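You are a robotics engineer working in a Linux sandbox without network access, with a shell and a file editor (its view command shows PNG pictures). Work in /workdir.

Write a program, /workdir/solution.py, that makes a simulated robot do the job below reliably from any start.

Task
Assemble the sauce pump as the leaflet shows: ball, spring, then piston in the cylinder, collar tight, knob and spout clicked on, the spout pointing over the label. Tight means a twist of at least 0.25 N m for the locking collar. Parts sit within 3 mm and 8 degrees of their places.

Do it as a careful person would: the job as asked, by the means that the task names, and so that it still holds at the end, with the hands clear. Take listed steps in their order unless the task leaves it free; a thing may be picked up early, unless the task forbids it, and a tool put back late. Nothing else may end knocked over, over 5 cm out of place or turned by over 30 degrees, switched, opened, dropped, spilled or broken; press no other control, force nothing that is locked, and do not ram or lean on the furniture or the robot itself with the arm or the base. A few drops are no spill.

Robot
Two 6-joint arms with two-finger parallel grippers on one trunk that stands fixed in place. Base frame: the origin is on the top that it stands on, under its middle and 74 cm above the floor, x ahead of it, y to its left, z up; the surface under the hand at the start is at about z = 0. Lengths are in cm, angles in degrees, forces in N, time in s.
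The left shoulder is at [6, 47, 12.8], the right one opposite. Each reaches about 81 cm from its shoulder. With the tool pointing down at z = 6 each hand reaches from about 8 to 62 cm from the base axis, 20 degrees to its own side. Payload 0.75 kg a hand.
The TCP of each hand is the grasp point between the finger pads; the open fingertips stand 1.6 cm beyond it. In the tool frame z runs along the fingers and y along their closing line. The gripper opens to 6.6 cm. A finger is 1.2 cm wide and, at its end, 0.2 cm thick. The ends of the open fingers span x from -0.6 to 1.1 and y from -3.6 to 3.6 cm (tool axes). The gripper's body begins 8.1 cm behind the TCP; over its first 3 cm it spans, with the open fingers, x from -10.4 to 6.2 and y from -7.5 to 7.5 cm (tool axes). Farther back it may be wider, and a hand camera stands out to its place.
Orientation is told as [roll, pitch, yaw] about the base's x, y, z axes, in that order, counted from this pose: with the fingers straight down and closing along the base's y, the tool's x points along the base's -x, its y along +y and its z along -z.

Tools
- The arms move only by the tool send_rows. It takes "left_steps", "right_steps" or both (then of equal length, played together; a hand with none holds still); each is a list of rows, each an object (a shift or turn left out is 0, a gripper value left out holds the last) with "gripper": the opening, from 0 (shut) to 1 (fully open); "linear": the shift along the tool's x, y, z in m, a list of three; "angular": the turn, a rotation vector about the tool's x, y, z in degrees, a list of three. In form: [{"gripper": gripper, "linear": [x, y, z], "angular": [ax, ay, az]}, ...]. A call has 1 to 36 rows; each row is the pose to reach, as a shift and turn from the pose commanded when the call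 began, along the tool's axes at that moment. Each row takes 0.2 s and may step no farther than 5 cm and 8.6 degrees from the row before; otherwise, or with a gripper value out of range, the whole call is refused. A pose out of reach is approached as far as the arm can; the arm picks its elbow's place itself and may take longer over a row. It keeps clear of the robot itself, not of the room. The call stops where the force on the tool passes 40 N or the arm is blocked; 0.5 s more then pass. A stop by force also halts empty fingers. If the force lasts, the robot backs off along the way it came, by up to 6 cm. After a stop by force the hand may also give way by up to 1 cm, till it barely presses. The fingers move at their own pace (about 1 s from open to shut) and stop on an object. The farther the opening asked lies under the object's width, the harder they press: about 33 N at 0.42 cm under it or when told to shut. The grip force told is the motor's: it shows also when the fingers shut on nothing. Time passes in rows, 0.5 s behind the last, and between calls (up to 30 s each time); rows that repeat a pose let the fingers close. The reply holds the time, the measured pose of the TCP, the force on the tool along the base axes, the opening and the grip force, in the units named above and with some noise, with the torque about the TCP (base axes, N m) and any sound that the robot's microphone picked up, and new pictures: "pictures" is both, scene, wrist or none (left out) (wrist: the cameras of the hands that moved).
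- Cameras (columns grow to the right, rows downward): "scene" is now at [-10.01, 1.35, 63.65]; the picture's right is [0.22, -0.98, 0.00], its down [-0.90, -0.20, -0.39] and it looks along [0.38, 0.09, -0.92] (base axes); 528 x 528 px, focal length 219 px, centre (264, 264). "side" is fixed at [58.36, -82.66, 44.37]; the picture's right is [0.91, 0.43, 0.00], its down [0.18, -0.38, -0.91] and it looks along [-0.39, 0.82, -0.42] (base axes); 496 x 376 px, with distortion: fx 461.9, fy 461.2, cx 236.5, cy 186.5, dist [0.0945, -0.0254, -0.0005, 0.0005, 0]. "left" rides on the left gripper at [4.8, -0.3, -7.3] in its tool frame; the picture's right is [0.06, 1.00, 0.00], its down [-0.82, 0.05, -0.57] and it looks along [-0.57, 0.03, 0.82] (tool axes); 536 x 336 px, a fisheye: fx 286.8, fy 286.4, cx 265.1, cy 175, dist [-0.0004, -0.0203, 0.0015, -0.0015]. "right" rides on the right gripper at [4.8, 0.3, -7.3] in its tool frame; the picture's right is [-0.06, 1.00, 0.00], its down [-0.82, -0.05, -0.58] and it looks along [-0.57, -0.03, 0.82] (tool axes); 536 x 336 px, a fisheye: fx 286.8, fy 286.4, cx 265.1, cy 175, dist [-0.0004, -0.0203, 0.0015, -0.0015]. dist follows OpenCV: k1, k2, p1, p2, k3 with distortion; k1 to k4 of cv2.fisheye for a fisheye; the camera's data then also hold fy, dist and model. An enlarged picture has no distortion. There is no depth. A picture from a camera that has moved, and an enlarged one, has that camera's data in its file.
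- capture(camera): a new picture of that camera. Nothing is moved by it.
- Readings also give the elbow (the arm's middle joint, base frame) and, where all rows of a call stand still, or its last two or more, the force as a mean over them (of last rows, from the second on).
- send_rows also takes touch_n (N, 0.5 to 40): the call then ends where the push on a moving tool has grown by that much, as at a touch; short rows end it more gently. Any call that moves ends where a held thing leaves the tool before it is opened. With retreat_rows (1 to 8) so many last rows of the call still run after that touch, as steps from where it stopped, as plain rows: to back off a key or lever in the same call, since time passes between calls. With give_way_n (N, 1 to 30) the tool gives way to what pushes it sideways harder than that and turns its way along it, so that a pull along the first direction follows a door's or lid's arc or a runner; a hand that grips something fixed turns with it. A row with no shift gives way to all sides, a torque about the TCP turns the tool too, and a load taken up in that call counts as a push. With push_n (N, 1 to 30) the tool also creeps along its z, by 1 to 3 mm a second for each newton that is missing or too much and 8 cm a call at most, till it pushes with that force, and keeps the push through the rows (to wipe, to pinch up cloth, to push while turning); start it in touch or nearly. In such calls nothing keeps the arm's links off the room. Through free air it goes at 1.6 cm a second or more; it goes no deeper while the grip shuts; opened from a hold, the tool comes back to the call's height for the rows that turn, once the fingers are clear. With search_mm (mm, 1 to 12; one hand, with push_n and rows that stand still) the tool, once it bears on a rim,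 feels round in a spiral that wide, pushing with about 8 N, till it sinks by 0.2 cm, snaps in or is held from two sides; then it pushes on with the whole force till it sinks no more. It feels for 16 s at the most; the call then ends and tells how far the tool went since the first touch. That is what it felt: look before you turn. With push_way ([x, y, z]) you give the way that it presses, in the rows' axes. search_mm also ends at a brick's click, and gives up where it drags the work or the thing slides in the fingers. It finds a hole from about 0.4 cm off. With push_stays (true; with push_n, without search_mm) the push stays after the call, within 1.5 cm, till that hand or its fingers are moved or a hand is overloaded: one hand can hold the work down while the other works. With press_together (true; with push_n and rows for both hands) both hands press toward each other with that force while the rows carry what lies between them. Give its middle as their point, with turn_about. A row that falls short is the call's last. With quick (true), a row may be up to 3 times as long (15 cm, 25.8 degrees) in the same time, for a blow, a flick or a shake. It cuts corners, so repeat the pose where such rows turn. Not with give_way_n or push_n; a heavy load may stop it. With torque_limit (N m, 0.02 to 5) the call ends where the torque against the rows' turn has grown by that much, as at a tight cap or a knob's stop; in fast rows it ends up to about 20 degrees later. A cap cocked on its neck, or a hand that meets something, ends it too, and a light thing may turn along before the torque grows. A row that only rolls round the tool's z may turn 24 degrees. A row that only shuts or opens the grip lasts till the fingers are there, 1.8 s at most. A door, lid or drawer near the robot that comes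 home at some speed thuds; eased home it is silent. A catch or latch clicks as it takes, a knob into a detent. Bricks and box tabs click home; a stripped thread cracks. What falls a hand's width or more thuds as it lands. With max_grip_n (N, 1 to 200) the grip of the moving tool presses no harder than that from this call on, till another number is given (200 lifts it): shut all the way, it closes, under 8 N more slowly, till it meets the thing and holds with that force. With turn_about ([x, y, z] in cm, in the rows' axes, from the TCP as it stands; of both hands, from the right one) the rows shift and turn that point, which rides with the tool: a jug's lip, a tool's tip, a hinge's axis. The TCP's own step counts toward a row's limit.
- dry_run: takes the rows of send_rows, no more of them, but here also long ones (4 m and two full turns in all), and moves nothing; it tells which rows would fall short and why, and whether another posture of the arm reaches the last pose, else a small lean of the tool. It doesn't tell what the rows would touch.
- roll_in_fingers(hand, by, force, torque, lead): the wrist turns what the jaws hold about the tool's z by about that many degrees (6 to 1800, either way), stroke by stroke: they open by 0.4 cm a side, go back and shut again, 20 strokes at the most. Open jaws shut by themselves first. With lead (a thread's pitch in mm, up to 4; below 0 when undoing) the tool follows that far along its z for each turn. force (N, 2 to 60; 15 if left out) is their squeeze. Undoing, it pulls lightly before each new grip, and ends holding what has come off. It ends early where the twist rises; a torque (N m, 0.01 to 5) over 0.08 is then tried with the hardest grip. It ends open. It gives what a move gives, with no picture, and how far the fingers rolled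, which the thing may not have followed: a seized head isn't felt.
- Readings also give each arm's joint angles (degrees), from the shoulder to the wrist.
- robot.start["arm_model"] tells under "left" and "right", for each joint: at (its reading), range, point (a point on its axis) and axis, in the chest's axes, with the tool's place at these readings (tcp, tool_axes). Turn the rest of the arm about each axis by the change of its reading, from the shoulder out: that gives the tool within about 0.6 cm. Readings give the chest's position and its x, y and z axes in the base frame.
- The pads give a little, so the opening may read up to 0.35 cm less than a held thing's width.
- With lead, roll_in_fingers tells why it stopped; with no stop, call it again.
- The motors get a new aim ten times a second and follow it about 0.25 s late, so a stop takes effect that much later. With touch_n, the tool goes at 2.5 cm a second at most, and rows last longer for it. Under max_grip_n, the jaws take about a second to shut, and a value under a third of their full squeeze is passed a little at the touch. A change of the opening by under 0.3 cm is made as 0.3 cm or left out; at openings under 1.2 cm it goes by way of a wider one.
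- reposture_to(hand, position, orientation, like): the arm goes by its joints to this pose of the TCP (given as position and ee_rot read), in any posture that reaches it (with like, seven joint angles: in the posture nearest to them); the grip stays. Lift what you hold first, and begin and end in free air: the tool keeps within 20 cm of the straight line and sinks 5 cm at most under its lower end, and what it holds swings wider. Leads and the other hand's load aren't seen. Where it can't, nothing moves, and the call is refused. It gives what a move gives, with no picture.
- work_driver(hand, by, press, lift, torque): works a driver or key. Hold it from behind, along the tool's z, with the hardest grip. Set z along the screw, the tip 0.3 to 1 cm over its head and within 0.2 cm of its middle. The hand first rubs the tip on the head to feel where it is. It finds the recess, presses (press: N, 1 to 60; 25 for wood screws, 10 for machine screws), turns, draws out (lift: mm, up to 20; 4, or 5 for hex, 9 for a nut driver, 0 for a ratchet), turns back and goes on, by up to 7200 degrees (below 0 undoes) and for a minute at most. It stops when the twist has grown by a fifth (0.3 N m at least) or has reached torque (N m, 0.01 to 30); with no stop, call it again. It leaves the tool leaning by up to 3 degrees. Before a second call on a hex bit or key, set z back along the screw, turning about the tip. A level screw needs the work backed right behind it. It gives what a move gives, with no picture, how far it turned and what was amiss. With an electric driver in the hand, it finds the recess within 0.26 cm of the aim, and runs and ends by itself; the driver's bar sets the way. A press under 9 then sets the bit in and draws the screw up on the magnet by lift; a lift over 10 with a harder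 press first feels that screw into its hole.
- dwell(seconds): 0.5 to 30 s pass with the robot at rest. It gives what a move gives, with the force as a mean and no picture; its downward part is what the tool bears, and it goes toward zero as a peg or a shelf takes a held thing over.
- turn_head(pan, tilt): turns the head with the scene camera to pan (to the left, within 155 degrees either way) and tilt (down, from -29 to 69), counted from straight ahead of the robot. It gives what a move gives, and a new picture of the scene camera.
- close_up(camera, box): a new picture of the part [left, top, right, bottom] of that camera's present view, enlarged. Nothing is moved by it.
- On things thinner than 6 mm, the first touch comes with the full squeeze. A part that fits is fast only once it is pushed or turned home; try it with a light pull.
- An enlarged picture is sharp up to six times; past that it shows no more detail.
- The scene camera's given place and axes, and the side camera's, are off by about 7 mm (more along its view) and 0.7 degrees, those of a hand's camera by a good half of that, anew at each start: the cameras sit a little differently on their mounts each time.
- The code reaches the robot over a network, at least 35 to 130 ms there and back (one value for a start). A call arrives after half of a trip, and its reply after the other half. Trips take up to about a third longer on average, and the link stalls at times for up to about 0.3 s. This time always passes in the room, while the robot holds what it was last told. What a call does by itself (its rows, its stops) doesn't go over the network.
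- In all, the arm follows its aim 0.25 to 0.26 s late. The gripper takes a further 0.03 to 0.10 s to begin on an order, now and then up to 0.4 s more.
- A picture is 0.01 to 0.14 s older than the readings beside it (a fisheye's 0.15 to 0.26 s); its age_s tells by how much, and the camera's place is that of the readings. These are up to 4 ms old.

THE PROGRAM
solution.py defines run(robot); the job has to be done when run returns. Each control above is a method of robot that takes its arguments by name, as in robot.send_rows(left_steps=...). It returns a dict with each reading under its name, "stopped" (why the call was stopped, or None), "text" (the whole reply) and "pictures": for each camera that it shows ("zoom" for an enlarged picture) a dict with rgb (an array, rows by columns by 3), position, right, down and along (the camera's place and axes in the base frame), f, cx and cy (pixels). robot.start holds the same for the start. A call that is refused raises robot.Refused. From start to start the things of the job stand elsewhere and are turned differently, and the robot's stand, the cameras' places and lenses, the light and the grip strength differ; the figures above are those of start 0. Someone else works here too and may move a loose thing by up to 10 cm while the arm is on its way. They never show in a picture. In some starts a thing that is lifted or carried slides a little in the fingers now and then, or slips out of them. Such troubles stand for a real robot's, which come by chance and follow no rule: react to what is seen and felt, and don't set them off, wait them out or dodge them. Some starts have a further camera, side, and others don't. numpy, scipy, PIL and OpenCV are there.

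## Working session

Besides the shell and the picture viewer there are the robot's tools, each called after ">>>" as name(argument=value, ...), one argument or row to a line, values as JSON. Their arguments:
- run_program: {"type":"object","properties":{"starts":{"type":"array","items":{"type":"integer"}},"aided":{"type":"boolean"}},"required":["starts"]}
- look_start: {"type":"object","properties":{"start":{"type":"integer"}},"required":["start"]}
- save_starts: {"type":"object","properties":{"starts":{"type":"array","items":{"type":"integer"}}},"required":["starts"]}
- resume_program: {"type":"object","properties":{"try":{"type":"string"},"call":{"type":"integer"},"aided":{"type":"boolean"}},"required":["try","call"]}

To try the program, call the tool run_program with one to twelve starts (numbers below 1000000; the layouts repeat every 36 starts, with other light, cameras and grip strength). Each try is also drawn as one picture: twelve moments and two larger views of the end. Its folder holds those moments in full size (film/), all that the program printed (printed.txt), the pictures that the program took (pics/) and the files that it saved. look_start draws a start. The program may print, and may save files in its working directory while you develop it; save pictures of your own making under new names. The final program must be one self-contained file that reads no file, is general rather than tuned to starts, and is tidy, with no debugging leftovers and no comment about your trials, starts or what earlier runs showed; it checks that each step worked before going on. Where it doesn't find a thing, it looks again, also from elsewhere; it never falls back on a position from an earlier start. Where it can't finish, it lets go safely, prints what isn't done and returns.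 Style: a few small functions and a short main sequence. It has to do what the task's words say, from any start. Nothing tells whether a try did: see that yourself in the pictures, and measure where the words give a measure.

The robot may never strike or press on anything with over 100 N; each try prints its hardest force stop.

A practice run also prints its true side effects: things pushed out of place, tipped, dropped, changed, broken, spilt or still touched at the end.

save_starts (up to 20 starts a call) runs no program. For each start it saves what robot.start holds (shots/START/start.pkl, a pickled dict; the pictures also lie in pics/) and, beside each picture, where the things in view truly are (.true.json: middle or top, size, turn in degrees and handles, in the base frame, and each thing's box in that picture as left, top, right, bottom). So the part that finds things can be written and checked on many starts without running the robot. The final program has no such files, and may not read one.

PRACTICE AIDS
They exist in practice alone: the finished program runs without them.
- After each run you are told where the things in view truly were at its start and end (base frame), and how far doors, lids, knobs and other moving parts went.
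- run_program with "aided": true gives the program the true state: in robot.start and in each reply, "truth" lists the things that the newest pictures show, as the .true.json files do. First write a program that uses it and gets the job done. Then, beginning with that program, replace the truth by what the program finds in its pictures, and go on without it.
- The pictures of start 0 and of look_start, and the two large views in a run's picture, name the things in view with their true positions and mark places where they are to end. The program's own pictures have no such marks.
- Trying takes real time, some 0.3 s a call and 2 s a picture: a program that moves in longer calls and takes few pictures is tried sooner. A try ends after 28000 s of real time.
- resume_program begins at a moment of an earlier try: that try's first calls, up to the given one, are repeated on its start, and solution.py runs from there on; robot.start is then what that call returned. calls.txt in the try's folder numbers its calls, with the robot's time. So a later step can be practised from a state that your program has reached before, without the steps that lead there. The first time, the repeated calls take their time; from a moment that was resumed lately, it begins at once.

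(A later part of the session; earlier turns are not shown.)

```bash
cd /workdir && cat src/00_head.py src/15_models.py src/30_arm.py
```

```text
"""Assemble the sauce pump: jar, lid, cylinder, ball, spring, piston, collar, knob, spout.

Every part has an edge model that is fitted to the pictures of the head and hand cameras.  The fit tells
where the part is, where the hand truly is and how the part sits in the fingers.  Lengths are in cm.
"""
import itertools

import cv2
import numpy as np
from scipy.linalg import block_diag
from scipy.spatial import ConvexHull, cKDTree
from scipy.spatial.transform import Rotation

# ---------------------------------------------------------------- frames

UP = np.array([0.0, 0.0, 1.0])
AXES = np.vstack([np.eye(3), -np.eye(3)])
TOOL_DOWN = np.diag([-1.0, 1.0, -1.0])


def unit(v):
    v = np.asarray(v, float)
    return v / (np.linalg.norm(v, axis=-1, keepdims=True) + 1e-12)


def turn(x=0.0, y=0.0, z=0.0):
    """Rotation matrix of a rotation vector in degrees."""
    return Rotation.from_rotvec([x, y, z], degrees=True).as_matrix()


def turn_of(R):
    return Rotation.from_matrix(R).as_rotvec(degrees=True)


def about(axis, degrees):
    """Poses turned about one of the three axes, one for each angle."""
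    a, (i, j) = np.radians(degrees), ((axis + 1) % 3, (axis + 2) % 3)
    T = np.tile(np.eye(4), (*np.shape(a), 1, 1))
    T[..., i, i], T[..., i, j], T[..., j, i], T[..., j, j] = np.cos(a), -np.sin(a), np.sin(a), np.cos(a)
    return T


def frame(p=(0, 0, 0), R=None):
    T = np.eye(4)
    T[:3, 3] = p
    if R is not None:
        T[:3, :3] = R
    return T


def inv(T):
    return frame(-T[:3, :3].T @ T[:3, 3], T[:3, :3].T)


def apply(T, P):
    return np.asarray(P, float) @ T[:3, :3].T + T[:3, 3]


def nudged(T, d):
    """T shifted by d[:3] and turned about its own origin by d[3:] (base axes, degrees)."""
    return frame(T[:3, 3] + d[:3], turn(*d[3:]) @ T[:3, :3])


def offset(A, B):
    """The nudge that takes A to B."""
    return np.r_[B[:3, 3] - A[:3, 3], turn_of(B[:3, :3] @ A[:3, :3].T)]


def between(A, B, shift, degrees):
    """Poses from A on to B, in steps no longer than these."""
    d = offset(A, B)
    count = int(max(np.linalg.norm(d[:3]) / shift, np.linalg.norm(d[3:]) / degrees)) + 1
    return np.array([nudged(A, d * (k + 1) / count) for k in range(count)])


def raised(T, dz):
    return frame(dz * UP) @ T


def yaw_of(T):
    return np.degrees(np.arctan2(T[1, 0], T[0, 0]))


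def angle(a, b):
    return np.degrees(np.arccos(np.clip(unit(a) @ unit(b), -1, 1)))


def wrap(a, period=360):
    return (a + period / 2) % period - period / 2


# ---------------------------------------------------------------- the parts (origin at the foot, label toward -y)


def bent(corners, cut):
    """A path through the corners, with each bend rounded off."""
    c, t = np.array(corners, float), np.linspace(0, 1, 9)[:, None]
    bends = [b + cut * ((1 - t) ** 2 * unit(a - b) + t ** 2 * unit(d - b)) for a, b, d in zip(c, c[1:], c[2:])]
    return np.vstack([c[:1], *bends, c[-1:]])


def box(xs, ys, zs, lines=()):
    return Block(list(itertools.product(xs, ys, zs)), lines)


def drum(radius, height):
    return Lathe([(0, 0), (radius, 0), (radius, height), (0, height)])


FINGER = np.array([[0.7, 0, 1.6], [0.7, 0.16, 1.6], [-0.3, 0, 1.6], [1.49, 2.01, -2.5], [-2.5, 0.6, -4.5], [-0.3, 0.16, 1.6],
                   [2.6, 0.3, -2.7], [2.0, 2.2, -2.7], [-2.5, 2.2, -4.5], [2.6, 0.6, -5.0], [2.6, 2.6, -5.0]])


def fingers(opening):
    """The fingers and their carriages, in the tool's frame."""
    return [solid for side in (1, -1) for solid in (Block((FINGER + [0, opening / 2, 0]) * [1, side, 1]),
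                                                    box((-3, 2.2), side * (opening / 2 + np.array([0.4, 3.8])), (-8, -3.4)))]


def finger_edges(opening):
    """The edges of the fingers that the hand's camera sees against the background."""
    return [Block((FINGER[:5] + [0, opening / 2, 0]) * [1, side, 1], [(1, 3), (0, 2), (2, 4)]) for side in (1, -1)]


PALM = Block([(x, y, z) for x, wide in ((-10.6, 3.6), (-3.2, 7.7), (3.2, 7.7), (6.4, 2)) for y in (-wide, wide) for z in (-8, -16)])
CORE = (3.35, 5.15)
NECK, PORT, DIMPLE = (0, 1.8), (0, -3.6), (0.5, 0, 2)
MODELS = {
    "stand": [Lathe([(0, 0), (2.05, 0), (2.05, 8.5), (1.9, 8.5), (1.75, 8.33), (1.75, 1.5), (0, 1.5)], core=CORE, rims=[2, 4])],
    "jar": [Lathe([(0, 0), (1.4, 0), (1.65, 0.43), (1.65, 8.6), (1.5, 8.6), (1.35, 8.45), (1.35, 0.3), (0, 0.3)], core=CORE, rims=[2, 3, 5])],
    "lid": [Lathe([(0, 0), (1.1, 0), (1.3, 0.6), (1.85, 0.6), (1.85, 0.88), (0, 0.88)], core=CORE, rims=[4]),
            Lathe([(1.56, 0.88), (1.87, 0.88), (1.87, 3.0), (1.8, 3.1), (1.66, 3.1), (1.56, 3.0)], at=NECK, rims=[1, 5], plain=False),
            Lathe([(0.59, 0.88), (0.99, 0.88), (0.99, 1.9), (0.69, 1.9), (0.59, 1.8)], at=PORT, rims=[1, 4], plain=False)],
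    "cylinder": [Lathe([(0, 0), (1.25, 0), (1.42, 0.15), (1.42, 9.62), (1.8, 9.62), (1.8, 10.8), (1.26, 10.8), (1.11, 10.64), (1.11, 1), (0, 1)],
                       rims=[2, 4, 5, 6, 7])],
    "piston": [Lathe([(0, 0), (0.9, 0), (1.05, 0.2), (1.05, 0.78), (1.05, 1.06), (1.05, 1.75), (0, 1.8)], rims=[2, 3, 4, 5]),
               Lathe([(0, 1.7), (0.49, 1.8), (0.49, 7.64), (0.38, 7.8), (0, 7.8)], rims=[2, 3], plain=False)],
    "spring": [Lathe([(0.82, 0.15), (0.99, 0.15), (0.99, 4.65), (0.82, 4.65)], rims=[1, 2, 3])],
    "collar": [Lathe([(2.0, 0), (2.5, 0), (2.5, 2.58), (2.31, 2.8), (0.56, 2.8), (0.56, 2.4), (2.0, 2.4)], rims=[1, 2, 3, 4])],
    "knob": [Lathe([(0, 0), (1.0, 0), (1.0, 1.3), (2.0, 1.3), (2.0, 2.3), (1.6, 2.7), (0, 2.7)], rims=[1, 3, 4, 5])],
    "ball": [Ball(0.8)],
    "spout": [Lathe([(0, 0), (0.43, 0), (0.55, 0.14), (0.55, 1.2), (0.94, 1.2), (0.94, 2.76), (0.8, 2.9), (0.56, 2.9), (0, 2.9)], rims=[2, 4, 5, 7]),
              Tube(bent([(0, 0, 2.9), (0, 0, 5.9), (0, -5.98, 5.9), (0, -6.16, 4.27)], 1.4), 0.54)],
    "label": [box((-3, 3), (-7.25, -7.2), (2.85, 6.85), [(0, 1), (1, 5), (5, 4), (4, 0)])],
    "leaflet": [Block([(x, y, z) for x in (-21, 21) for y, z in ((-9.65, 0.2), (4.4, 26.4), (9.65, 0))], [(0, 1), (1, 4), (4, 3), (3, 0)])],
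    "screws": [box((x - 0.6, x + 0.6), (-0.6, 0.6), (0.6, 1)) for x in (-11.2, 20.1)],
    "rack": [box((16, 17.2), (-4.6, -3.8), (0, 6.6)), box((16, 17.2), (-3.8, -2.5), (0, 2.2)), box((-12.4, 21.3), (-1.1, 1.1), (0, 0.6)),
             box((-9.95, 18.85), (-2.5, 2.5), (0, 2.2), [(1, 3), (3, 7), (7, 5), (5, 1), (0, 2), (2, 6), (6, 4), (4, 0)])]
    + [Lathe([(r, 2.2), (r + 0.02, 2.2), (r + 0.02, 2.18)], at=(x, 0), rims=[0], plain=False) for x, r in ((-5.5, 1.46), (5.6, 1.09), (11.05, 1.11), (16.6, 0.6))],
}


# ---------------------------------------------------------------- the arms


class Trouble(Exception):
    """A step did not go as planned."""


def camera_pose(picture):
    u, _, vt = np.linalg.svd(np.column_stack([picture["right"], picture["down"], picture["along"]]))
    return frame(picture["position"], u @ vt)


def enlarged(robot, camera, wide, P):
    """A new picture of the camera with the field `wide`, enlarged as far as the points P allow."""
    uv = np.clip(wide.project(P), 0, wide.size)
    half = max(np.ptp(uv, axis=0).max() / 2 + 5, 45)
    if 2 * half > 0.9 * wide.size.min():
        return robot.capture(camera=camera)["pictures"][camera]
    middle = np.clip((uv.min(0) + uv.max(0)) / 2, half, wide.size - half)
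    return robot.close_up(camera=camera, box=[int(v) for v in (*middle - half, *middle + half)])["pictures"]["zoom"]


def balls(xs, ys, zs, radius):
    return np.array([(*p, radius) for p in itertools.product(xs, ys, zs)])


BULK = np.vstack([balls((-1.5, 1.5), np.linspace(-6, 6, 7), [-9.6], 1.7), balls([4.8], [0], (-7.6, -9.5), 1.6),
                  balls((-8.2, -5.2), (-1.2, 1.2), (-10.4, -13.5), 2.4), balls([0], [0], (-12, -16, -20), 4)])


def carried(T, P):
    """The points P as carried by each of the poses T."""
    return P[:, :3] @ T[:, :3, :3].transpose(0, 2, 1) + T[:, None, :3, 3]


def hand_balls(opening):
    """Balls (x, y, z, radius) that fill out the hand, in the tool's frame."""
    one = np.vstack([balls(np.linspace(a + r, b - r, n), [opening / 2 + r], [z], r) for z, a, b, r, n in (
        (1.5, -0.3, 0.7, 0.1, 3), (0.8, -0.6, 1.1, 0.25, 3), (0, -0.9, 1.4, 0.45, 3), (-1.2, -1.4, 2, 0.75, 3),
        (-2.8, -2, 2.6, 1.15, 3), (-4.6, -2.6, 2.6, 1.3, 3), (-6.6, -2.8, 2.8, 1.6, 2))])
    return np.vstack([one, one * [1, -1, 1, 1], BULK])


class Arm:
    """One arm.  Joints: waist, upper arm from the vertical, elbow, and the wrist's roll, pitch and roll.

    The true hand lies off the read one.  `error` holds what the pictures have taught about that: the joints'
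    offsets, their sag under gravity, a shift of the shoulder, and offsets that only hold near the present posture.
    """
    SLACK = np.array([0.3, 0.65, 0.75, 0.25, 0.45, 0.3])
    LOCAL = np.array([0.15, 0.25, 0.3, 0.6, 0.6, 0.5])

    def __init__(self, robot, name):
        self.robot, self.name, self.side = robot, name, 1 if name == "left" else -1
        model = robot.start["arm_model"][name]
        corners = np.array([model["point"][i] for i in (1, 3, 5)] + [model["tcp"]])
        self.shoulder, self.links = corners[0] + robot.start["chest position"], np.linalg.norm(np.diff(corners, axis=0), axis=1)
        self.limits = np.array([sorted((-75 * self.side, 63 * self.side)), (-46, 79), (14, 158), (-125, 125), (18, 123), (-171, 171)])
        self.base = Body("base", [drum(11, 11.5)], frame(self.shoulder * [1, 1, 0]))
        self.error, self.cover = np.zeros(19), np.diag(np.r_[1, 1, 1, 2.5, 2.5, 2.5, 0.7, 0.7, 0.7, 0.7, 1.3, 1.3, 0.6, self.LOCAL] ** 2)
        self.hand, self.load, self.lag, self.q = Body("hand", [], np.eye(4), step=0.15), None, np.zeros(6), None
        self.held_width, self.opening, self.ready, self.snapped = 0.0, 0.0, False, False
        self.note(robot.start)
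        self.lens = robot.start["pictures"][name]
        self.mount, self.lens_shift = inv(self.read) @ camera_pose(self.lens), np.zeros(3)

    # Kinematics, for one pose or for many.

    def chain(self, q):
        """The poses of the elbow, the wrist and the tool."""
        q = np.moveaxis(q, -1, 0)
        elbow = frame(self.shoulder) @ about(2, q[0]) @ about(1, q[1]) @ frame(self.links[0] * UP)
        wrist = elbow @ about(1, q[2]) @ frame(self.links[1] * UP)
        return elbow, wrist, wrist @ about(2, q[3]) @ about(1, q[4]) @ about(2, q[5]) @ frame(self.links[2] * UP)

    def joints(self, T):
        a, b, c = self.links
        x, y, z = np.moveaxis(T[..., :3, 3] - c * T[..., :3, 2] - self.shoulder, -1, 0)
        d = np.sqrt(x * x + y * y + z * z)
        waist, lift, bend = np.degrees([np.arctan2(y, x), np.arccos(z / d) - np.arccos(np.clip((d * d + a * a - b * b) / (2 * a * d), -1, 1)),
                                        np.arccos(np.clip((d * d - a * a - b * b) / (2 * a * b), -1, 1))])
        R = about(1, -lift - bend) @ about(2, -waist) @ T
        wrist = np.degrees([np.arctan2(R[..., 1, 2], R[..., 0, 2]), np.arccos(np.clip(R[..., 2, 2], -1, 1)), np.arctan2(R[..., 2, 1], -R[..., 2, 0])])
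        return np.stack([waist, lift, bend, *wrist], -1)

    @staticmethod
    def weights(q):
        """How hard gravity pulls at each joint, in units of its own."""
        lift, fore, roll, pitch = np.radians([q[..., 1], q[..., 1] + q[..., 2], q[..., 3], q[..., 4]])
        return np.stack([0 * lift, np.sin(lift) + 0.6 * np.sin(fore), np.sin(fore), -np.sin(fore) * np.sin(roll) * np.sin(pitch),
                         np.sin(fore) * np.cos(roll) * np.cos(pitch) + np.cos(fore) * np.sin(pitch), 0 * lift], -1)

    def offsets(self, q, error):
        return error[:6] + error[13:] + self.weights(q) * np.r_[0, error[6:10], 0]

    def true(self, q, error=None):
        """Where the hand truly is at these readings."""
        error = self.error if error is None else error
        return frame(error[10:13]) @ self.chain(q + self.offsets(q, error))[2]

    def aim(self, T):
        """The readings at which the hand truly is at T."""
        q = self.joints(frame(-self.error[10:13]) @ T)
        return q - self.offsets(q - self.offsets(q, self.error), self.error)

    def strain(self, T):
        """How near T takes the joints to their limits; infinite where it is out of reach."""
        q = self.aim(T)
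        room = np.minimum(q - self.limits[:, 0], self.limits[:, 1] - q)
        return np.where(room.min(-1) > 0, np.sum(3 * np.exp(-np.abs(room) / [2, 5, 10, 25, 6, 25]), -1), np.inf)

    def room(self, T, things, opening=None, loaded=False, floor=0.0):
        """The least gap between the arm, with the hand at each of the poses T, and the table, its own base or the things."""
        filling = hand_balls(self.width if opening is None else opening)
        if loaded and self.load:
            P = apply(self.load.local, self.load.hull())
            filling = np.vstack([filling, np.c_[P, np.zeros(len(P))]])
        elbow, wrist = (link[:, None, :3, 3] for link in self.chain(self.joints(T))[:2])
        P = np.concatenate([carried(T, filling), elbow + np.linspace(0, 0.85, 6)[:, None] * (wrist - elbow)], 1).reshape(-1, 3)
        gap = np.min([P[:, 2] - floor] + [body.gap(P) for body in (*things, self.base) if body is not self.load], 0)
        return (gap.reshape(len(T), -1) - np.r_[filling[:, 3], np.full(6, 4)]).min(1)

    def bulk(self):
        """The arm as something that stands in the way."""
        joints = apply(inv(self.hand.T), [self.shoulder] + [T[:3, 3] for T in self.chain(self.q)[:2]])
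        return Body("arm", [*fingers(self.width), PALM, Tube(joints, 4.5)], np.eye(4), parent=self.hand)

    # Learning from pictures.

    def slopes(self):
        T = self.true(self.q)
        return np.column_stack([offset(T, self.true(self.q, self.error + 0.01 * e)) / 0.01 for e in np.eye(len(self.error))])

    def doubt(self):
        J = self.slopes()
        return J @ self.cover @ J.T + spread(0.003, 0.003)

    def learn(self, cover):
        """Takes over the hand's fitted pose, which is known to within `cover`."""
        before = self.doubt()
        gain = self.cover @ self.slopes().T @ np.linalg.inv(before)
        self.cover = self.cover - gain @ (before - cover) @ gain.T
        for _ in range(3):
            self.error = self.error + gain @ offset(self.true(self.q), self.hand.T)
        self.hand.T = self.true(self.q)

    def wide(self):
        """The camera's whole field, to foresee what a picture would show."""
        return View(self.lens, self.hand, frame(self.lens_shift) @ self.mount)

    def view(self, P):
        """A new picture of the hand's camera that takes in the points P."""
        picture = enlarged(self.robot, self.name, self.wide(), P)
        camera, R = camera_pose(picture), self.read[:3, :3]
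        self.place(frame(camera[:3, 3] - R @ self.mount[:3, 3], R))
        return View(picture, self.hand, frame(self.lens_shift) @ inv(self.read) @ camera)

    # Moving.

    def place(self, read):
        q = self.joints(read)
        if self.q is not None:
            moved = np.abs(q - self.q)
            keep = np.r_[np.ones(13), np.exp(-(moved + 0.4 * moved[:5].max()) / 40)]
            self.error = keep * self.error
            self.cover = self.cover * np.outer(keep, keep) + np.diag(np.r_[np.zeros(13), self.LOCAL ** 2] * (1 - keep ** 2))
        self.read, self.q = read, q
        self.hand.T = self.true(q)

    def note(self, reply):
        R = Rotation.from_euler("xyz", reply[self.name + "_ee_rot"], degrees=True).as_matrix() @ TOOL_DOWN
        self.width, self.borne = reply[self.name + "_width"], reply[self.name + "_ft_force"][2]
        self.snapped |= "snap" in str(reply.get("heard"))
        self.hand.solids = fingers(self.width)
        self.place(frame(reply[self.name + "_position"], R))
        return reply

    def rows(self, rows, **options):
        try:
            return self.note(self.robot.send_rows(**{self.name + "_steps": rows}, **options))
        except self.robot.Refused as refusal:
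            raise Trouble(f"the {self.name} arm refused to move: {refusal}") from None

    def send(self, path):
        """Sends the joints along `path`.  Friction holds each of them till its command leads it by half its slack."""
        lag, steps = self.lag, [np.eye(4)]
        for before, q in zip([self.q, *path], path):
            half = (self.SLACK + np.abs(self.weights(q)) * [0, 1.3, 0, 0, 0, 0]) / 2
            lag = np.where(np.abs(q - before) > 0.08, np.sign(q - before) * half, lag)
            steps += list(between(steps[-1], inv(self.read) @ self.chain(q + lag - self.lag)[2], 4.8, 8.4))
        reply = self.rows([{"linear": (T[:3, 3] / 100).tolist(), "angular": turn_of(T[:3, :3]).tolist()} for T in steps[1:]])
        self.lag = np.clip(lag + 0.55 * (path[-1] - self.q), -half, half)
        return reply

    def follow(self, path):
        while len(path):
            stopped = self.send(path[:14])["stopped"]
            if stopped:
                raise Trouble(f"the {self.name} arm was stopped: {stopped}")
            path = path[14:]

    def line(self, T):
        """The joints' path for a straight move of the hand."""
        path = self.aim(between(self.hand.T, T, 1.5, 4))
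        if np.any(path < self.limits[:, 0] - 3) or np.any(path > self.limits[:, 1] + 3):
            raise Trouble(f"the {self.name} arm does not reach that far")
        return path

    def move(self, T, within=0.4, tries=3, tip=(0, 0, 0)):
        """Moves straight to T, and corrects till the point `tip` of the hand is that near its place."""
        for _ in range(tries):
            miss = apply(T, tip) - apply(self.hand.T, tip)
            if np.linalg.norm(miss * [1, 1, 0.5]) < within and np.linalg.norm(offset(self.hand.T, T)[3:]) < max(1.5, 3 * within):
                return
            self.follow(self.line(T))

    def swing(self, *corners):
        """The joints' path through the corners, in steps that one row may take."""
        path = []
        for a, b in zip(corners, corners[1:]):
            count = int(np.abs(b - a) @ [1.9, 1.9, 1.5, 0.9, 0.9, 0.7] / 6.5) + 1
            path += [a + (b - a) * (k + 1) / count for k in range(count) if np.any(a != b)]

    def travel(self, T, things, within):
        """Goes to T by the joints, lifting the arm on the way as far as the things call for."""
        goal, lift = self.aim(T), np.array([0, -9.0, 0, 0, 0, 0])
        lifts = [np.outer(pair, lift) for pair in sorted(itertools.product(range(6), repeat=2), key=lambda pair: sum(pair) + 0.5 * max(pair))]
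        detours = np.random.default_rng(0).normal(2 * lift, 12, (300, 2, 6))
        for clearance, (up, down) in (*itertools.product((3, 1.5), lifts), *itertools.product((1.5,), detours)):
            path = self.swing(self.q, *np.clip([self.q + up, goal + down], *(self.limits + [-3, 3]).T), goal)
            poses = self.true(np.vstack([self.q, path]))
            room, places = self.room(poses, things, loaded=True), poses[:, :3, 3]
            need = np.minimum(*[room[end] + 0.3 * np.linalg.norm(places - places[end], axis=1) for end in (0, -1)])
            if np.all(room > np.minimum(need, clearance) - 0.3):
                self.follow(path)
                return self.move(T, within)
        raise Trouble(f"the {self.name} arm finds no free way")

    def grip(self, opening, force=200):
        self.rows([{"gripper": float(np.clip(opening / 6.6, 0, 1))}], max_grip_n=force)
        return self.width

    def press(self, force, count=8, **options):
        """Pushes straight down, with some newtons more than `force`."""
        return self.rows([{"linear": [0, 0, 0]}] * count, push_n=force, push_way=(-self.hand.T[2, :3]).tolist(), **options)

    def roll(self, by, step, **options):
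        """Rolls the hand about its own axis."""
        return self.rows([{"angular": [0, 0, a]} for a in np.linspace(0, by, int(abs(by) / step) + 2)[1:]], **options)
```

```bash
cd /workdir && cat src/50_plan.py; cat src/40_look.py
```

```text
# ---------------------------------------------------------------- choosing grips and places

ANY_WAY = range(0, 360, 15)


def grips(name, point, width, opening, depth, tilts, azimuths=ANY_WAY, axes=None):
    """Ways to take a part: the pads meet it at `point`, `depth` behind the fingertips, and the hand meets it nowhere else."""
    G = frame(point, axes) @ postures(azimuths, tilts) @ frame((-0.2, 0, depth - 1.6))
    if name in SMALL:
        filling = np.vstack([hand_balls(width), hand_balls(opening)])
        G = G[(thing(name).gap(carried(G, filling).reshape(-1, 3)).reshape(len(G), -1) - filling[:, 3]).min(1) > -0.05]
    return G, width, opening


def wall_grips(x, y, z, depth):
    return grips("wall", (x, y, z), 0.3, 2.6, depth, range(-50, 51, 10), (90, 270) if abs(y) <= CORE[1] else (0, 180))


def lean(most, least=0, step=10):
    return [tilt for tilt in range(-most, most + 1, step) if abs(tilt) >= least]


# The grips with which a part is brought to its seat, and further ones for merely picking it up.
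GRIPS = {
    "jar": [wall_grips(*point, 7.0, 1.2) for point in ((4.85, 0), (-4.85, 0), (0, 6.65), (0, -6.65))],
    "lid": [grips("lid", (*NECK, 2.2), 3.74, 5.8, 0.8, lean(60))],
    "cylinder": [grips("cylinder", (0, 0, 10.25), 3.6, 5.6, 0.55, lean(90))],
    "ball": [grips("ball", (0, 0, 0.8), 1.6, 3.2, 0.35, lean(70))],
    "spring": [grips("spring", (0, 0, 4.0), 2.0, 3.8, 0.6, lean(90))],
    "piston": [grips("piston", (0, 0, 6.8), 0.98, 3.4, 0.9, lean(90))],
    "collar": [grips("collar", (0, 0, 1.6), 5.0, 6.6, 0.9, lean(70))],
    "knob": [grips("knob", (0, 0, 1.8), 4.0, 6.0, 0.8, lean(70))],
    "spout": [grips("spout", (0, 0, 5.3), 1.06, 2.8, 0.7, lean(20), (90, 270))],
}
SPARE_GRIPS = {
    "cylinder": [grips("wall", (0, 0, 4.5), 2.84, 4.6, 0.7, lean(135, 45, 15))],
    "spring": [grips("spring", (0, 0, 1.2), 2.0, 3.6, 0.5, lean(180, 60, 15))],
    "piston": [grips("piston", (0, 0, 0.9), 2.1, 3.8, 0.6, lean(180, 60, 15))],
    "collar": [grips("collar", (0, 0, 1.0), 5.0, 6.6, 0.8, lean(180, 60, 15))],
    "knob": [grips("knob", (0, 0, 1.7), 4.0, 6.0, 0.6, lean(180, 60, 15))],
    "spout": [grips("spout", (0, 0, 2.0), 1.88, 3.2, 0.5, lean(150, 30)), grips("spout", (0, 0, 3.9), 1.06, 2.2, 0.3, lean(150, 30, 15))]
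    + [grips("spout", (0, y, 5.9), 1.06, 2.4, 0.3, lean(150, 30, 15), axes=turn(x=90)) for y in (-2.4, -4)]
    + [grips("spout", (0, y, 5.9), 1.06, 2.4, 0.12, [t for t in lean(145, 35, 5) if abs(abs(t) - 90) > 30], (0, 180), turn(x=90)) for y in (-2, -3.4)],
}
FORCES = {"ball": 15}

# part: its host, its place in the host's frame, how high above that it starts to enter and is let go, its possible turns
SEATS = {
    "jar": ("stand", (0, 0, 1.4), 7.1, 1.6, (0, 180)),
    "lid": ("jar", (0, 0, 7.97), 0.63, -0.5, (0,)),
    "cylinder": ("lid", (*NECK, -6.53), 9.6, 0.2, ANY_WAY),
    "ball": ("cylinder", (0, 0, 0.4), 10.9, 10.9, ANY_WAY),
    "spring": ("cylinder", (0, 0, 2.4), 8.4, 5.3, ANY_WAY),
    "piston": ("cylinder", (0, 0, 7.2), 3.6, 0, ANY_WAY),
    "collar": ("cylinder", (0, 0, 8.57), 6.4, 0.8, ANY_WAY),
    "knob": ("piston", (0, 0, 6.8), 1.0, 0, ANY_WAY),
    "spout": ("lid", (*PORT, 0.7), 1.2, 0.1, (0,)),
}
RESTS_AT, CLICKED = {"collar": 0.8}, ("knob", "spout")
MEETINGS = np.vstack([frame((x, y, 28)) @ postures(range(0, 360, 30), lean(75, 0, 15), lean(60, 0, 30)) for x in (20, 30) for y in (-10, 0, 10)])


def crowding(room, least):
    return np.where(room > least, 4 * np.exp(least - np.maximum(room, least)), np.inf)


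def back(distance):
    return frame((0, 0, -distance))


def seats(bench, name):
    """The poses that the part may have in its place."""
    host, place, entry, _, turns = SEATS[name]
    yaw = yaw_of(bench["stand"].T)
    poses = about(2, yaw + np.array(turns, float) + (wrap(yaw_of(bench[host].T) - yaw) / 2 if name == "spout" else 0))
    if name == "ball":
        poses = np.array([frame(0.8 * UP) @ a @ about(1, tilt) @ b @ back(0.8) for tilt in (0, 25, 50) for a in poses[::2] for b in poses[::2]])
    return frame(apply(bench[host].T, place + entry * UP) - entry * UP) @ poses


def awkwardness(arm, T, *others):
    """The cost of working with the hand at the poses T, and of passing through the others."""
    return np.maximum.reduce([arm.strain(pose) for pose in (T, *others)]) + 4 * (1 + T[..., 2, 2]) + 40 * T[..., 2, 1] ** 2


def placings(bench, arm, part, way, goals, rise, dues=0):
    """For each grip of one kind: the least cost of bringing the part to one of the goals, and the index of that goal."""
    G, width, opening = way
    ends = goals[None] @ G[:, None]
    cost, every = awkwardness(arm, ends, raised(ends, rise + 2.5)) + dues, np.arange(len(G))
    best = np.argsort(cost, 1)[:, :5 if len(G) > 1 else None]
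    ends, cost = ends[every[:, None], best], cost[every[:, None], best]
    fine = np.isfinite(cost)
    if fine.any():
        cost[fine] += crowding(arm.room(ends[fine], bench.around(part), (width + opening) / 2), -0.25)
    return cost.min(1), best[every, cost.argmin(1)]


def best_grip(bench, part, prospects):
    """The cost, arm, grip, route and sequel for taking the part where it lies.

    A prospect is an arm, a kind of grips, what each of them costs later on, the route that follows and each grip's sequel.
    """
    best, things = (np.inf, None, None, None, None), bench.around(part)
    for arm, (G, width, opening), later, route, sequels in prospects:
        some = np.flatnonzero((later < best[0]) & ((part.T @ G)[:, 2, 2] < -0.2))
        T = part.T @ G[some]
        cost = later[some] + awkwardness(arm, T, T @ back(6), raised(T, 5)) + 2 * np.maximum(T[:, 2, 0], 0) + bench.wariness(T)
        cost += 2 * np.maximum(np.linalg.norm((T[:, :3, 3] - part.middle)[:, :2], axis=1) - 5, 0) * (part.name == "jar")

        def crowd(few):
            room = np.minimum(*[arm.room(T[few] @ back(d), things, opening, floor=-9) for d in (0, 2.5)])
            return crowding(room, 0.1) + crowding(5 * arm.room(T[few], [], opening), -0.3)

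        k, cost = cheapest(cost, crowd, best[0])
        if k is not None:
            best = (cost, arm, (G[some[k]], width, opening), route, sequels[some[k]])
    return best


def all_grips(part):
    return GRIPS[part.name] + SPARE_GRIPS.get(part.name, [])


def to_seat(bench, part):
    """The prospects of bringing the part straight to its seat."""
    _, _, entry, low, _ = SEATS[part.name]
    goals = raised(seats(bench, part.name), low)
    return [(arm, way, placings(bench, arm, part, way, goals, entry - low)[0], "seat", way[0]) for arm in bench.arms for way in GRIPS[part.name]]


def to_other_hand(bench, part, direct):
    """The prospects of passing the part to the hand that brings it to its seat."""
    prospects = []
    for (taker, (G, _, opening), later, *_), way in itertools.product(direct, SPARE_GRIPS.get(part.name, [])):
        some, filling = np.argsort(later)[:24], hand_balls(way[2])
        P = carried(way[0], filling).reshape(-1, 3)
        room = np.array([(Body("hand", fingers(opening) + [PALM], G[k]).gap(P).reshape(len(way[0]), -1) - filling[:, 3]).min(1) for k in some])
        cost = later[some, None] + crowding(room, 0.3) + 10
        prospects.append((bench.partner(taker), way, cost.min(0), "hand", G[some[cost.argmin(0)]]))
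    return prospects


def free_places(bench, part, avoid):
    """Poses in which the part could rest at free places on the table, and how unsafely it would."""
    hull, others, sites = part.hull(), bench.around(part) + avoid, []
    grid = np.array([(x, y, 1.0) for x in range(14, 50, 3) for y in range(-39, 40, 3)])
    room = np.min([np.minimum(other.gap(grid), 20) for other in others], 0) - np.linalg.norm(np.ptp(hull[:, :2], axis=0)) / 2.4
    for k in np.argsort(np.abs(grid[:, 1]) + np.abs(grid[:, 0] - 28) - 4 * np.minimum(room, 7)):
        if room[k] > 2.5 and len(sites) < 8 and all(np.linalg.norm(grid[k] - site) > 8 for site in sites):
            sites.append(grid[k] - UP)
    tilts = list(dict.fromkeys([*LOOKS[part.name][1], 0]))
    rests = np.array([resting(hull, turn(z=yaw) @ turn(y=tilt)) for tilt in tilts for yaw in range(0, 360, 45)])
    return np.array([frame(site) @ rests for site in sites]).reshape(-1, 4, 4), np.tile(np.repeat(12.0 * np.arange(len(tilts)), 8), len(sites))


def to_table(bench, part, onward=(), avoid=()):
    """The prospects of setting the part down, where it suits the prospects `onward`."""
    (poses, dues), here = free_places(bench, part, list(avoid)), part.local
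    for k in range(len(poses) if onward else 0):
        part.T = poses[k]
        dues[k] += 15 + min(best_grip(bench, part, onward)[0], 60)
    part.local = here
    found = [(arm, way, *placings(bench, arm, part, way, poses, 2, dues)) for arm in bench.arms for way in all_grips(part) if len(poses)]
    return [(arm, way, cost, "table", poses[goal]) for arm, way, cost, goal in found]


def plan(bench, part):
    """The best way for the part toward its seat: straight, by way of the other hand, or by way of the table."""
    prospects = to_seat(bench, part)
    if best_grip(bench, part, prospects)[0] > 20:
        prospects += to_other_hand(bench, part, prospects)
    if best_grip(bench, part, prospects)[0] > 35:
        prospects += to_table(bench, part, prospects)
    return best_grip(bench, part, prospects)


def plan_meeting(bench, giver, G):
    """The pose in which a hand best offers its load to the other hand's grip G."""
    taker, ends = bench.partner(giver), MEETINGS @ giver.load.local @ G
    apart = giver.side * ((MEETINGS - ends) @ back(18))[:, 1, 3]
    cost = sum(np.maximum(arm.strain(T), arm.strain(T @ back(6))) + 4 * (1 + T[:, 2, 2]) for arm, T in ((giver, MEETINGS), (taker, ends)))
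    k = cheapest(cost + crowding(apart / 3, 2), lambda few: crowding(np.minimum(
        giver.room(MEETINGS[few], bench.around(), loaded=True), taker.room(ends[few], bench.around())), 3))[0]
    if k is None:
        raise Trouble(f"the hands find no place to pass the {giver.load.name}")
    return MEETINGS[k]


def plan_shift(bench):
    """The shift of the stand that brings it within easy reach of the arms, and the parts that lie in its way."""
    stand, others = bench["stand"], bench.around(bench["stand"])
    fetchers = [min(bench.arms, key=lambda arm: np.linalg.norm(arm.shoulder - bench["ball"].p))] if "ball" in bench.things else bench.arms
    shifts = np.array([(0.0, 0, 0)] + [d * turn(z=a)[:, 0] for d in (3, 4.5, 6, 8, 10, 13, 16, 20, 24) for a in range(0, 360, 10)])
    length, rim = np.linalg.norm(shifts, axis=1), apply(stand.T, MODELS["stand"][0].ring(2.05, 0.5, 40)[0])
    tolls = np.array([8 if other.name in SEATS and other.name != "ball" else np.inf for other in others])

    def reach(point, hands, heights, arms):
        poses = np.array([frame(shift) @ stand.T @ frame((*point, 0)) @ hands for shift in shifts])
        return np.min([awkwardness(arm, *[raised(poses, z) for z in heights]).min(1) for arm in arms], 0)

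    def gaps(shift):
        return np.array([[min(other.gap(rim + share * shift).min(), 9) for other in others] for share in np.linspace(0, 1, 9)])

    def blocked(gap):
        return np.any(gap < np.minimum(gap[0] - 0.2, 1.5), 0)

    def crowd(gap):
        return np.where(blocked(gap), tolls, np.maximum(np.minimum(gap[0], 6) - gap[-1], 0) / 2).sum()

    cost = (2 * reach(NECK, postures(range(0, 360, 90), (0,)), (13, 22), bench.arms) + reach(PORT, postures((90, 270), (0,)), (15, 21), bench.arms)
            + reach(NECK, postures(range(0, 360, 30), lean(40, 0, 20)), (14, 19), fetchers) + 0.25 * length + 3 * (length > 0))
    shift = shifts[cheapest(cost, lambda few: np.array([crowd(gaps(shift)) for shift in shifts[few]]))[0] or 0]
    return shift, list(itertools.compress(others, blocked(gaps(shift))))

# ---------------------------------------------------------------- looking with the hands

SIGHT = unit([-0.34, 0, 0.94])
FOUND = {"lid": 0.5, "knob": 0.5, "cylinder": 0.45, "collar": 0.45, "piston": 0.42, "spring": 0.27, "ball": 0.2}


class Bench:
    """The robot, and what it knows of the things before it."""

    def __init__(self, robot):
        self.robot, self.arms, self.things = robot, [Arm(robot, name) for name in ("left", "right")], {}
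        self.head, self.scene = None, None
        self.fixtures = [Body("post", [drum(6, 3), Tube([(0, 0, 0), (-12, 0, 45)], 3.5)], np.eye(4))]
        plate = Block([turn(z=a) @ [10.8, y, z] for a in range(0, 360, 90) for y in (-4.5, 4.5) for z in (0, 1.2)])
        self.fixtures += [Body("foot", [plate, drum(7.5, 15), box((-20, 0), (-6, 6), (0, 10))], frame(arm.shoulder * [1, 1, 0])) for arm in self.arms]
        self.fitted, self.failures, self.tried = ["stand"], 0, []

    def __getitem__(self, name):
        if name not in self.things:
            raise Trouble(f"the {name} is not to be found")
        return self.things[name]

    def wariness(self, T):
        """The cost of the hand's poses T for being like those that have been tried in vain in this step."""
        return sum(7 * ((np.linalg.norm(T[:, :3, 3] - P[:3, 3], axis=1) < 5) & (np.sum(T[:, :3, :3] * P[:3, :3], (1, 2)) > 2.7)) for P in self.tried)

    def partner(self, arm):
        return self.arms[arm is self.arms[0]]

    def around(self, *but):
        """All that stands in the way."""
        loads = [arm.load for arm in self.arms]
        return [body for body in (*self.things.values(), *self.fixtures) if body not in but and body not in loads]

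    def pump(self):
        """The stand, and the parts that have been put into it."""
        return [body for body in self.things.values() if lineage(body)[-1].name == "stand"]

    def near(self, arm, bodies):
        """What may hide the bodies from the arm's camera."""
        P = np.vstack([body.corners() for body in bodies])
        return [arm.hand] + [body for body in (*self.things.values(), self.partner(arm).hand) if body.gap(P).min() < 10]

    def park(self, arm):
        rest = np.array([25.0 * arm.side, -10, 95, 0, 95, arm.q[5]])
        if np.abs(arm.q - rest).max() > 5:
            arm.travel(arm.true(np.r_[rest[:5], np.clip(rest[5], -90, 90)]), self.around() + [self.partner(arm).bulk()], 3)

    def rest(self):
        for arm in self.arms:
            self.park(arm)

    def travel(self, arm, T, within=0.8):
        other = self.partner(arm)
        if other.side * other.q[0] < 15 and not other.load:
            self.park(other)
        arm.travel(T, self.around() + [other.bulk()] + [other.load] * bool(other.load), within)


def lineage(body):
    return [] if body is None else [body] + lineage(body.parent)


def look(bench, arm, *groups, margin=1.0, with_head=False):
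    """Fits the hand and the groups of bodies to a new picture.  Nothing changes unless each group's first body is found."""
    bodies = [body for group in groups for body in group]
    others, wide = bench.near(arm, bodies), arm.wide()
    P = np.vstack([wide.trace(group[0], others)[0] for group in groups])
    if not len(P):
        return None
    views = [arm.view(np.vstack([P + margin * way for way in AXES]))]
    if with_head:
        picture = enlarged(bench.robot, "scene", bench.scene, np.vstack([body.corners() for body in bodies]))
        views.append(View(picture, Body("head", [], bench.head.T, spread([0.2, 0.2, 0.6], 0.1, bench.head.T[:3, :3])), np.eye(4)))
        others.append(arm.bulk())
    arm.hand.spread = arm.doubt()
    before = [(node, node.local) for node in free_nodes(views, bodies)]
    for view, group in itertools.product(views, groups):
        if view is views[0] or group[-1].name in LARGE:
            slide(view, group, bodies + others)
    cover = fit(views, bodies, others)
    if all(group[0].match > FOUND.get(group[0].name, 0.35) and group[0].seen > 12 for group in groups):
        arm.learn(cover[:6, :6])
        return views[0]
    for node, local in before:
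        node.local = local
    return None


def look_at_fingers(arm):
    """Finds how the camera sits on the hand."""
    pictures, fits = (arm.lens, arm.robot.capture(camera=arm.name)["pictures"][arm.name]), []
    hand = Body("hand", finger_edges(arm.width), np.eye(4), step=0.15)
    for picture, depth in itertools.product(pictures, np.arange(-1.2, 1.3, 0.4)):
        lens = Body("lens", [], frame(depth * SIGHT), spread(0.4, 0.02))
        slide(View(picture, lens, arm.mount), [hand])
        fit([View(picture, lens, arm.mount) for picture in pictures], [hand])
        fits.append((hand.match, lens.p))
    arm.lens_shift = max(fits, key=lambda pair: pair[0])[1]


def postures(azimuths, tilts, leans=(0,)):
    """Turns of a hand that points down: about the vertical, about its closing line, and sideways."""
    a, t, s = np.array(list(itertools.product(azimuths, tilts, leans)), float).T
    return about(2, a) @ frame(R=TOOL_DOWN) @ about(1, t) @ about(0, s)


def slanted(*slants, azimuths=range(0, 360, 30)):
    """Directions at these angles from the vertical."""
    return np.array([turn(z=a) @ turn(y=s) @ UP for s in slants for a in (azimuths if s else (0,))])


def cheapest(cost, extra, bound=np.inf):
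    """The index with the least `cost + extra(indices)` under `bound`, and that sum; `extra` is only asked where it matters."""
    order, best = np.argsort(cost), (None, bound)
    for k in range(0, len(order), 40):
        some = order[k:k + 40]
        if not cost[some[0]] < best[1]:
            break
        total = cost[some] + extra(some)
        best = min(best, (some[total.argmin()], total.min()), key=lambda pair: pair[1])
    return best


def viewpoint(bench, arm, target, sides, distance):
    """The cost of seeing the point `target` with the hand's camera from one of the sides, and the hand's pose for it."""
    sides = np.array([side for side in sides if len(in_sight(target[None] + 9 * side, target + distance * side, bench.around()))]).reshape(-1, 3)
    turns = postures(range(0, 360, 15), range(-70, 41, 10), (-30, -15, 0, 15, 30))
    askew = 1 + turns[:, :3, :3] @ SIGHT @ sides.T
    i, j = np.nonzero(askew < 0.05)
    T = turns[i] @ frame(-arm.mount[:3, 3])
    T[:, :3, 3] += target + distance * sides[j]
    cost = arm.strain(T) + 60 * askew[i, j] + np.abs(arm.aim(T) - arm.q) @ [2, 2, 2, 1, 1, 1] / 100
    k, cost = cheapest(cost, lambda some: np.where(arm.room(T[some], bench.around(), loaded=True) > 3, 0, np.inf))
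    return cost, None if k is None else T[k]


def approach(bench, arms, target, sides, distance=25):
    """Takes the camera of one of the arms to where it sees the point `target`.  Returns that arm, or None."""
    (_, T), arm = min([(viewpoint(bench, arm, target, sides, distance), arm) for arm in arms], key=lambda pair: pair[0][0])
    if T is not None:
        bench.travel(arm, T)
        return arm
    return None


def lookout(bench, arm, T, hosts, ring):
    """A pose near T from which the camera, looking past the held part, best tells where the points `ring` of the hosts are."""
    shifts = np.array(list(itertools.product(*2 * [(-12, -8, -4.5, -2, 0, 2, 4.5, 8, 12)], (0, 3, 7))), float)
    poses = np.array([frame(shift) @ T for shift in shifts])
    fine = np.isfinite(arm.strain(poses)) & (arm.room(poses, bench.around(), loaded=True) > 1.2)
    cost = np.where(fine, 0.006 * np.linalg.norm(shifts, axis=1), np.inf)
    here, others, wide = arm.hand.T, bench.near(arm, hosts) + [arm.load], arm.wide()
    arm.hand.spread = spread(0.4, 1.0)
    free = free_nodes([wide], hosts)

    def doubt(k):
        arm.hand.T = poses[k]
        information = np.linalg.inv(arm.hand.spread)
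        for host in hosts:
            uv, _, scale, J, _ = motion(wide, host, others, free, 0.5)
            J = (J[:, :6] / scale)[wide.within(uv, 12)]
            information = information + J.T @ J / 0.25 ** 2
        moves = np.array([np.r_[way, np.radians(np.cross(p - arm.hand.p, way))] for p in ring for way in np.diag([1, 1, 0.4])])
        return np.sqrt(np.sum(moves @ np.linalg.inv(information) * moves) / len(ring))

    k = cheapest(cost, lambda some: np.array([doubt(k) if fine[k] else 0 for k in some]))[0]
    arm.hand.T = here
    return T if k is None else poses[k]


def get_bearings(bench, arm):
    """Teaches the arm where it truly is, by looks at the large things."""
    marks = [bench[name] for name in ("lid", "jar", "stand", "rack") if name in bench.things]
    count = 0
    for mark in sorted(marks, key=lambda mark: np.linalg.norm(mark.p - arm.shoulder)):
        if count < 3 and approach(bench, [arm], mark.middle, slanted(0, 20, 40 if count == 0 else 0)):
            count += bool(look(bench, arm, [mark], margin=3))
    if not count:
        raise Trouble(f"the {arm.name} hand's camera recognises nothing")


def find_label(bench):
    """Turns the stand's frame so that its label lies toward -y."""
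    stand, matches = bench["stand"], {}
    for yaw in (0, 180):
        label = Body("label", MODELS["label"], frame(R=turn(z=yaw)), spread(0.05, 0.5), stand, 0.15)
        sides = slanted(40, 55, azimuths=yaw_of(label.T) - 90 + np.arange(-45, 46, 15))
        arm = approach(bench, bench.arms, label.middle, sides, 26)
        view = arm and look(bench, arm, [stand], margin=2)
        if view:
            fit([view], [label], bench.near(arm, [label]), 0.3)
            matches[yaw] = label.match if label.seen > 60 else 0.42
            if label.match > 0.6 and label.seen > 60:
                break
    if all(abs(match - 0.42) < 0.05 for match in matches.values()):
        raise Trouble("the label is not to be seen")
    if matches.get(180, 0.42) > matches.get(0, 0.42):
        stand.T = stand.T @ about(2, 180)
```

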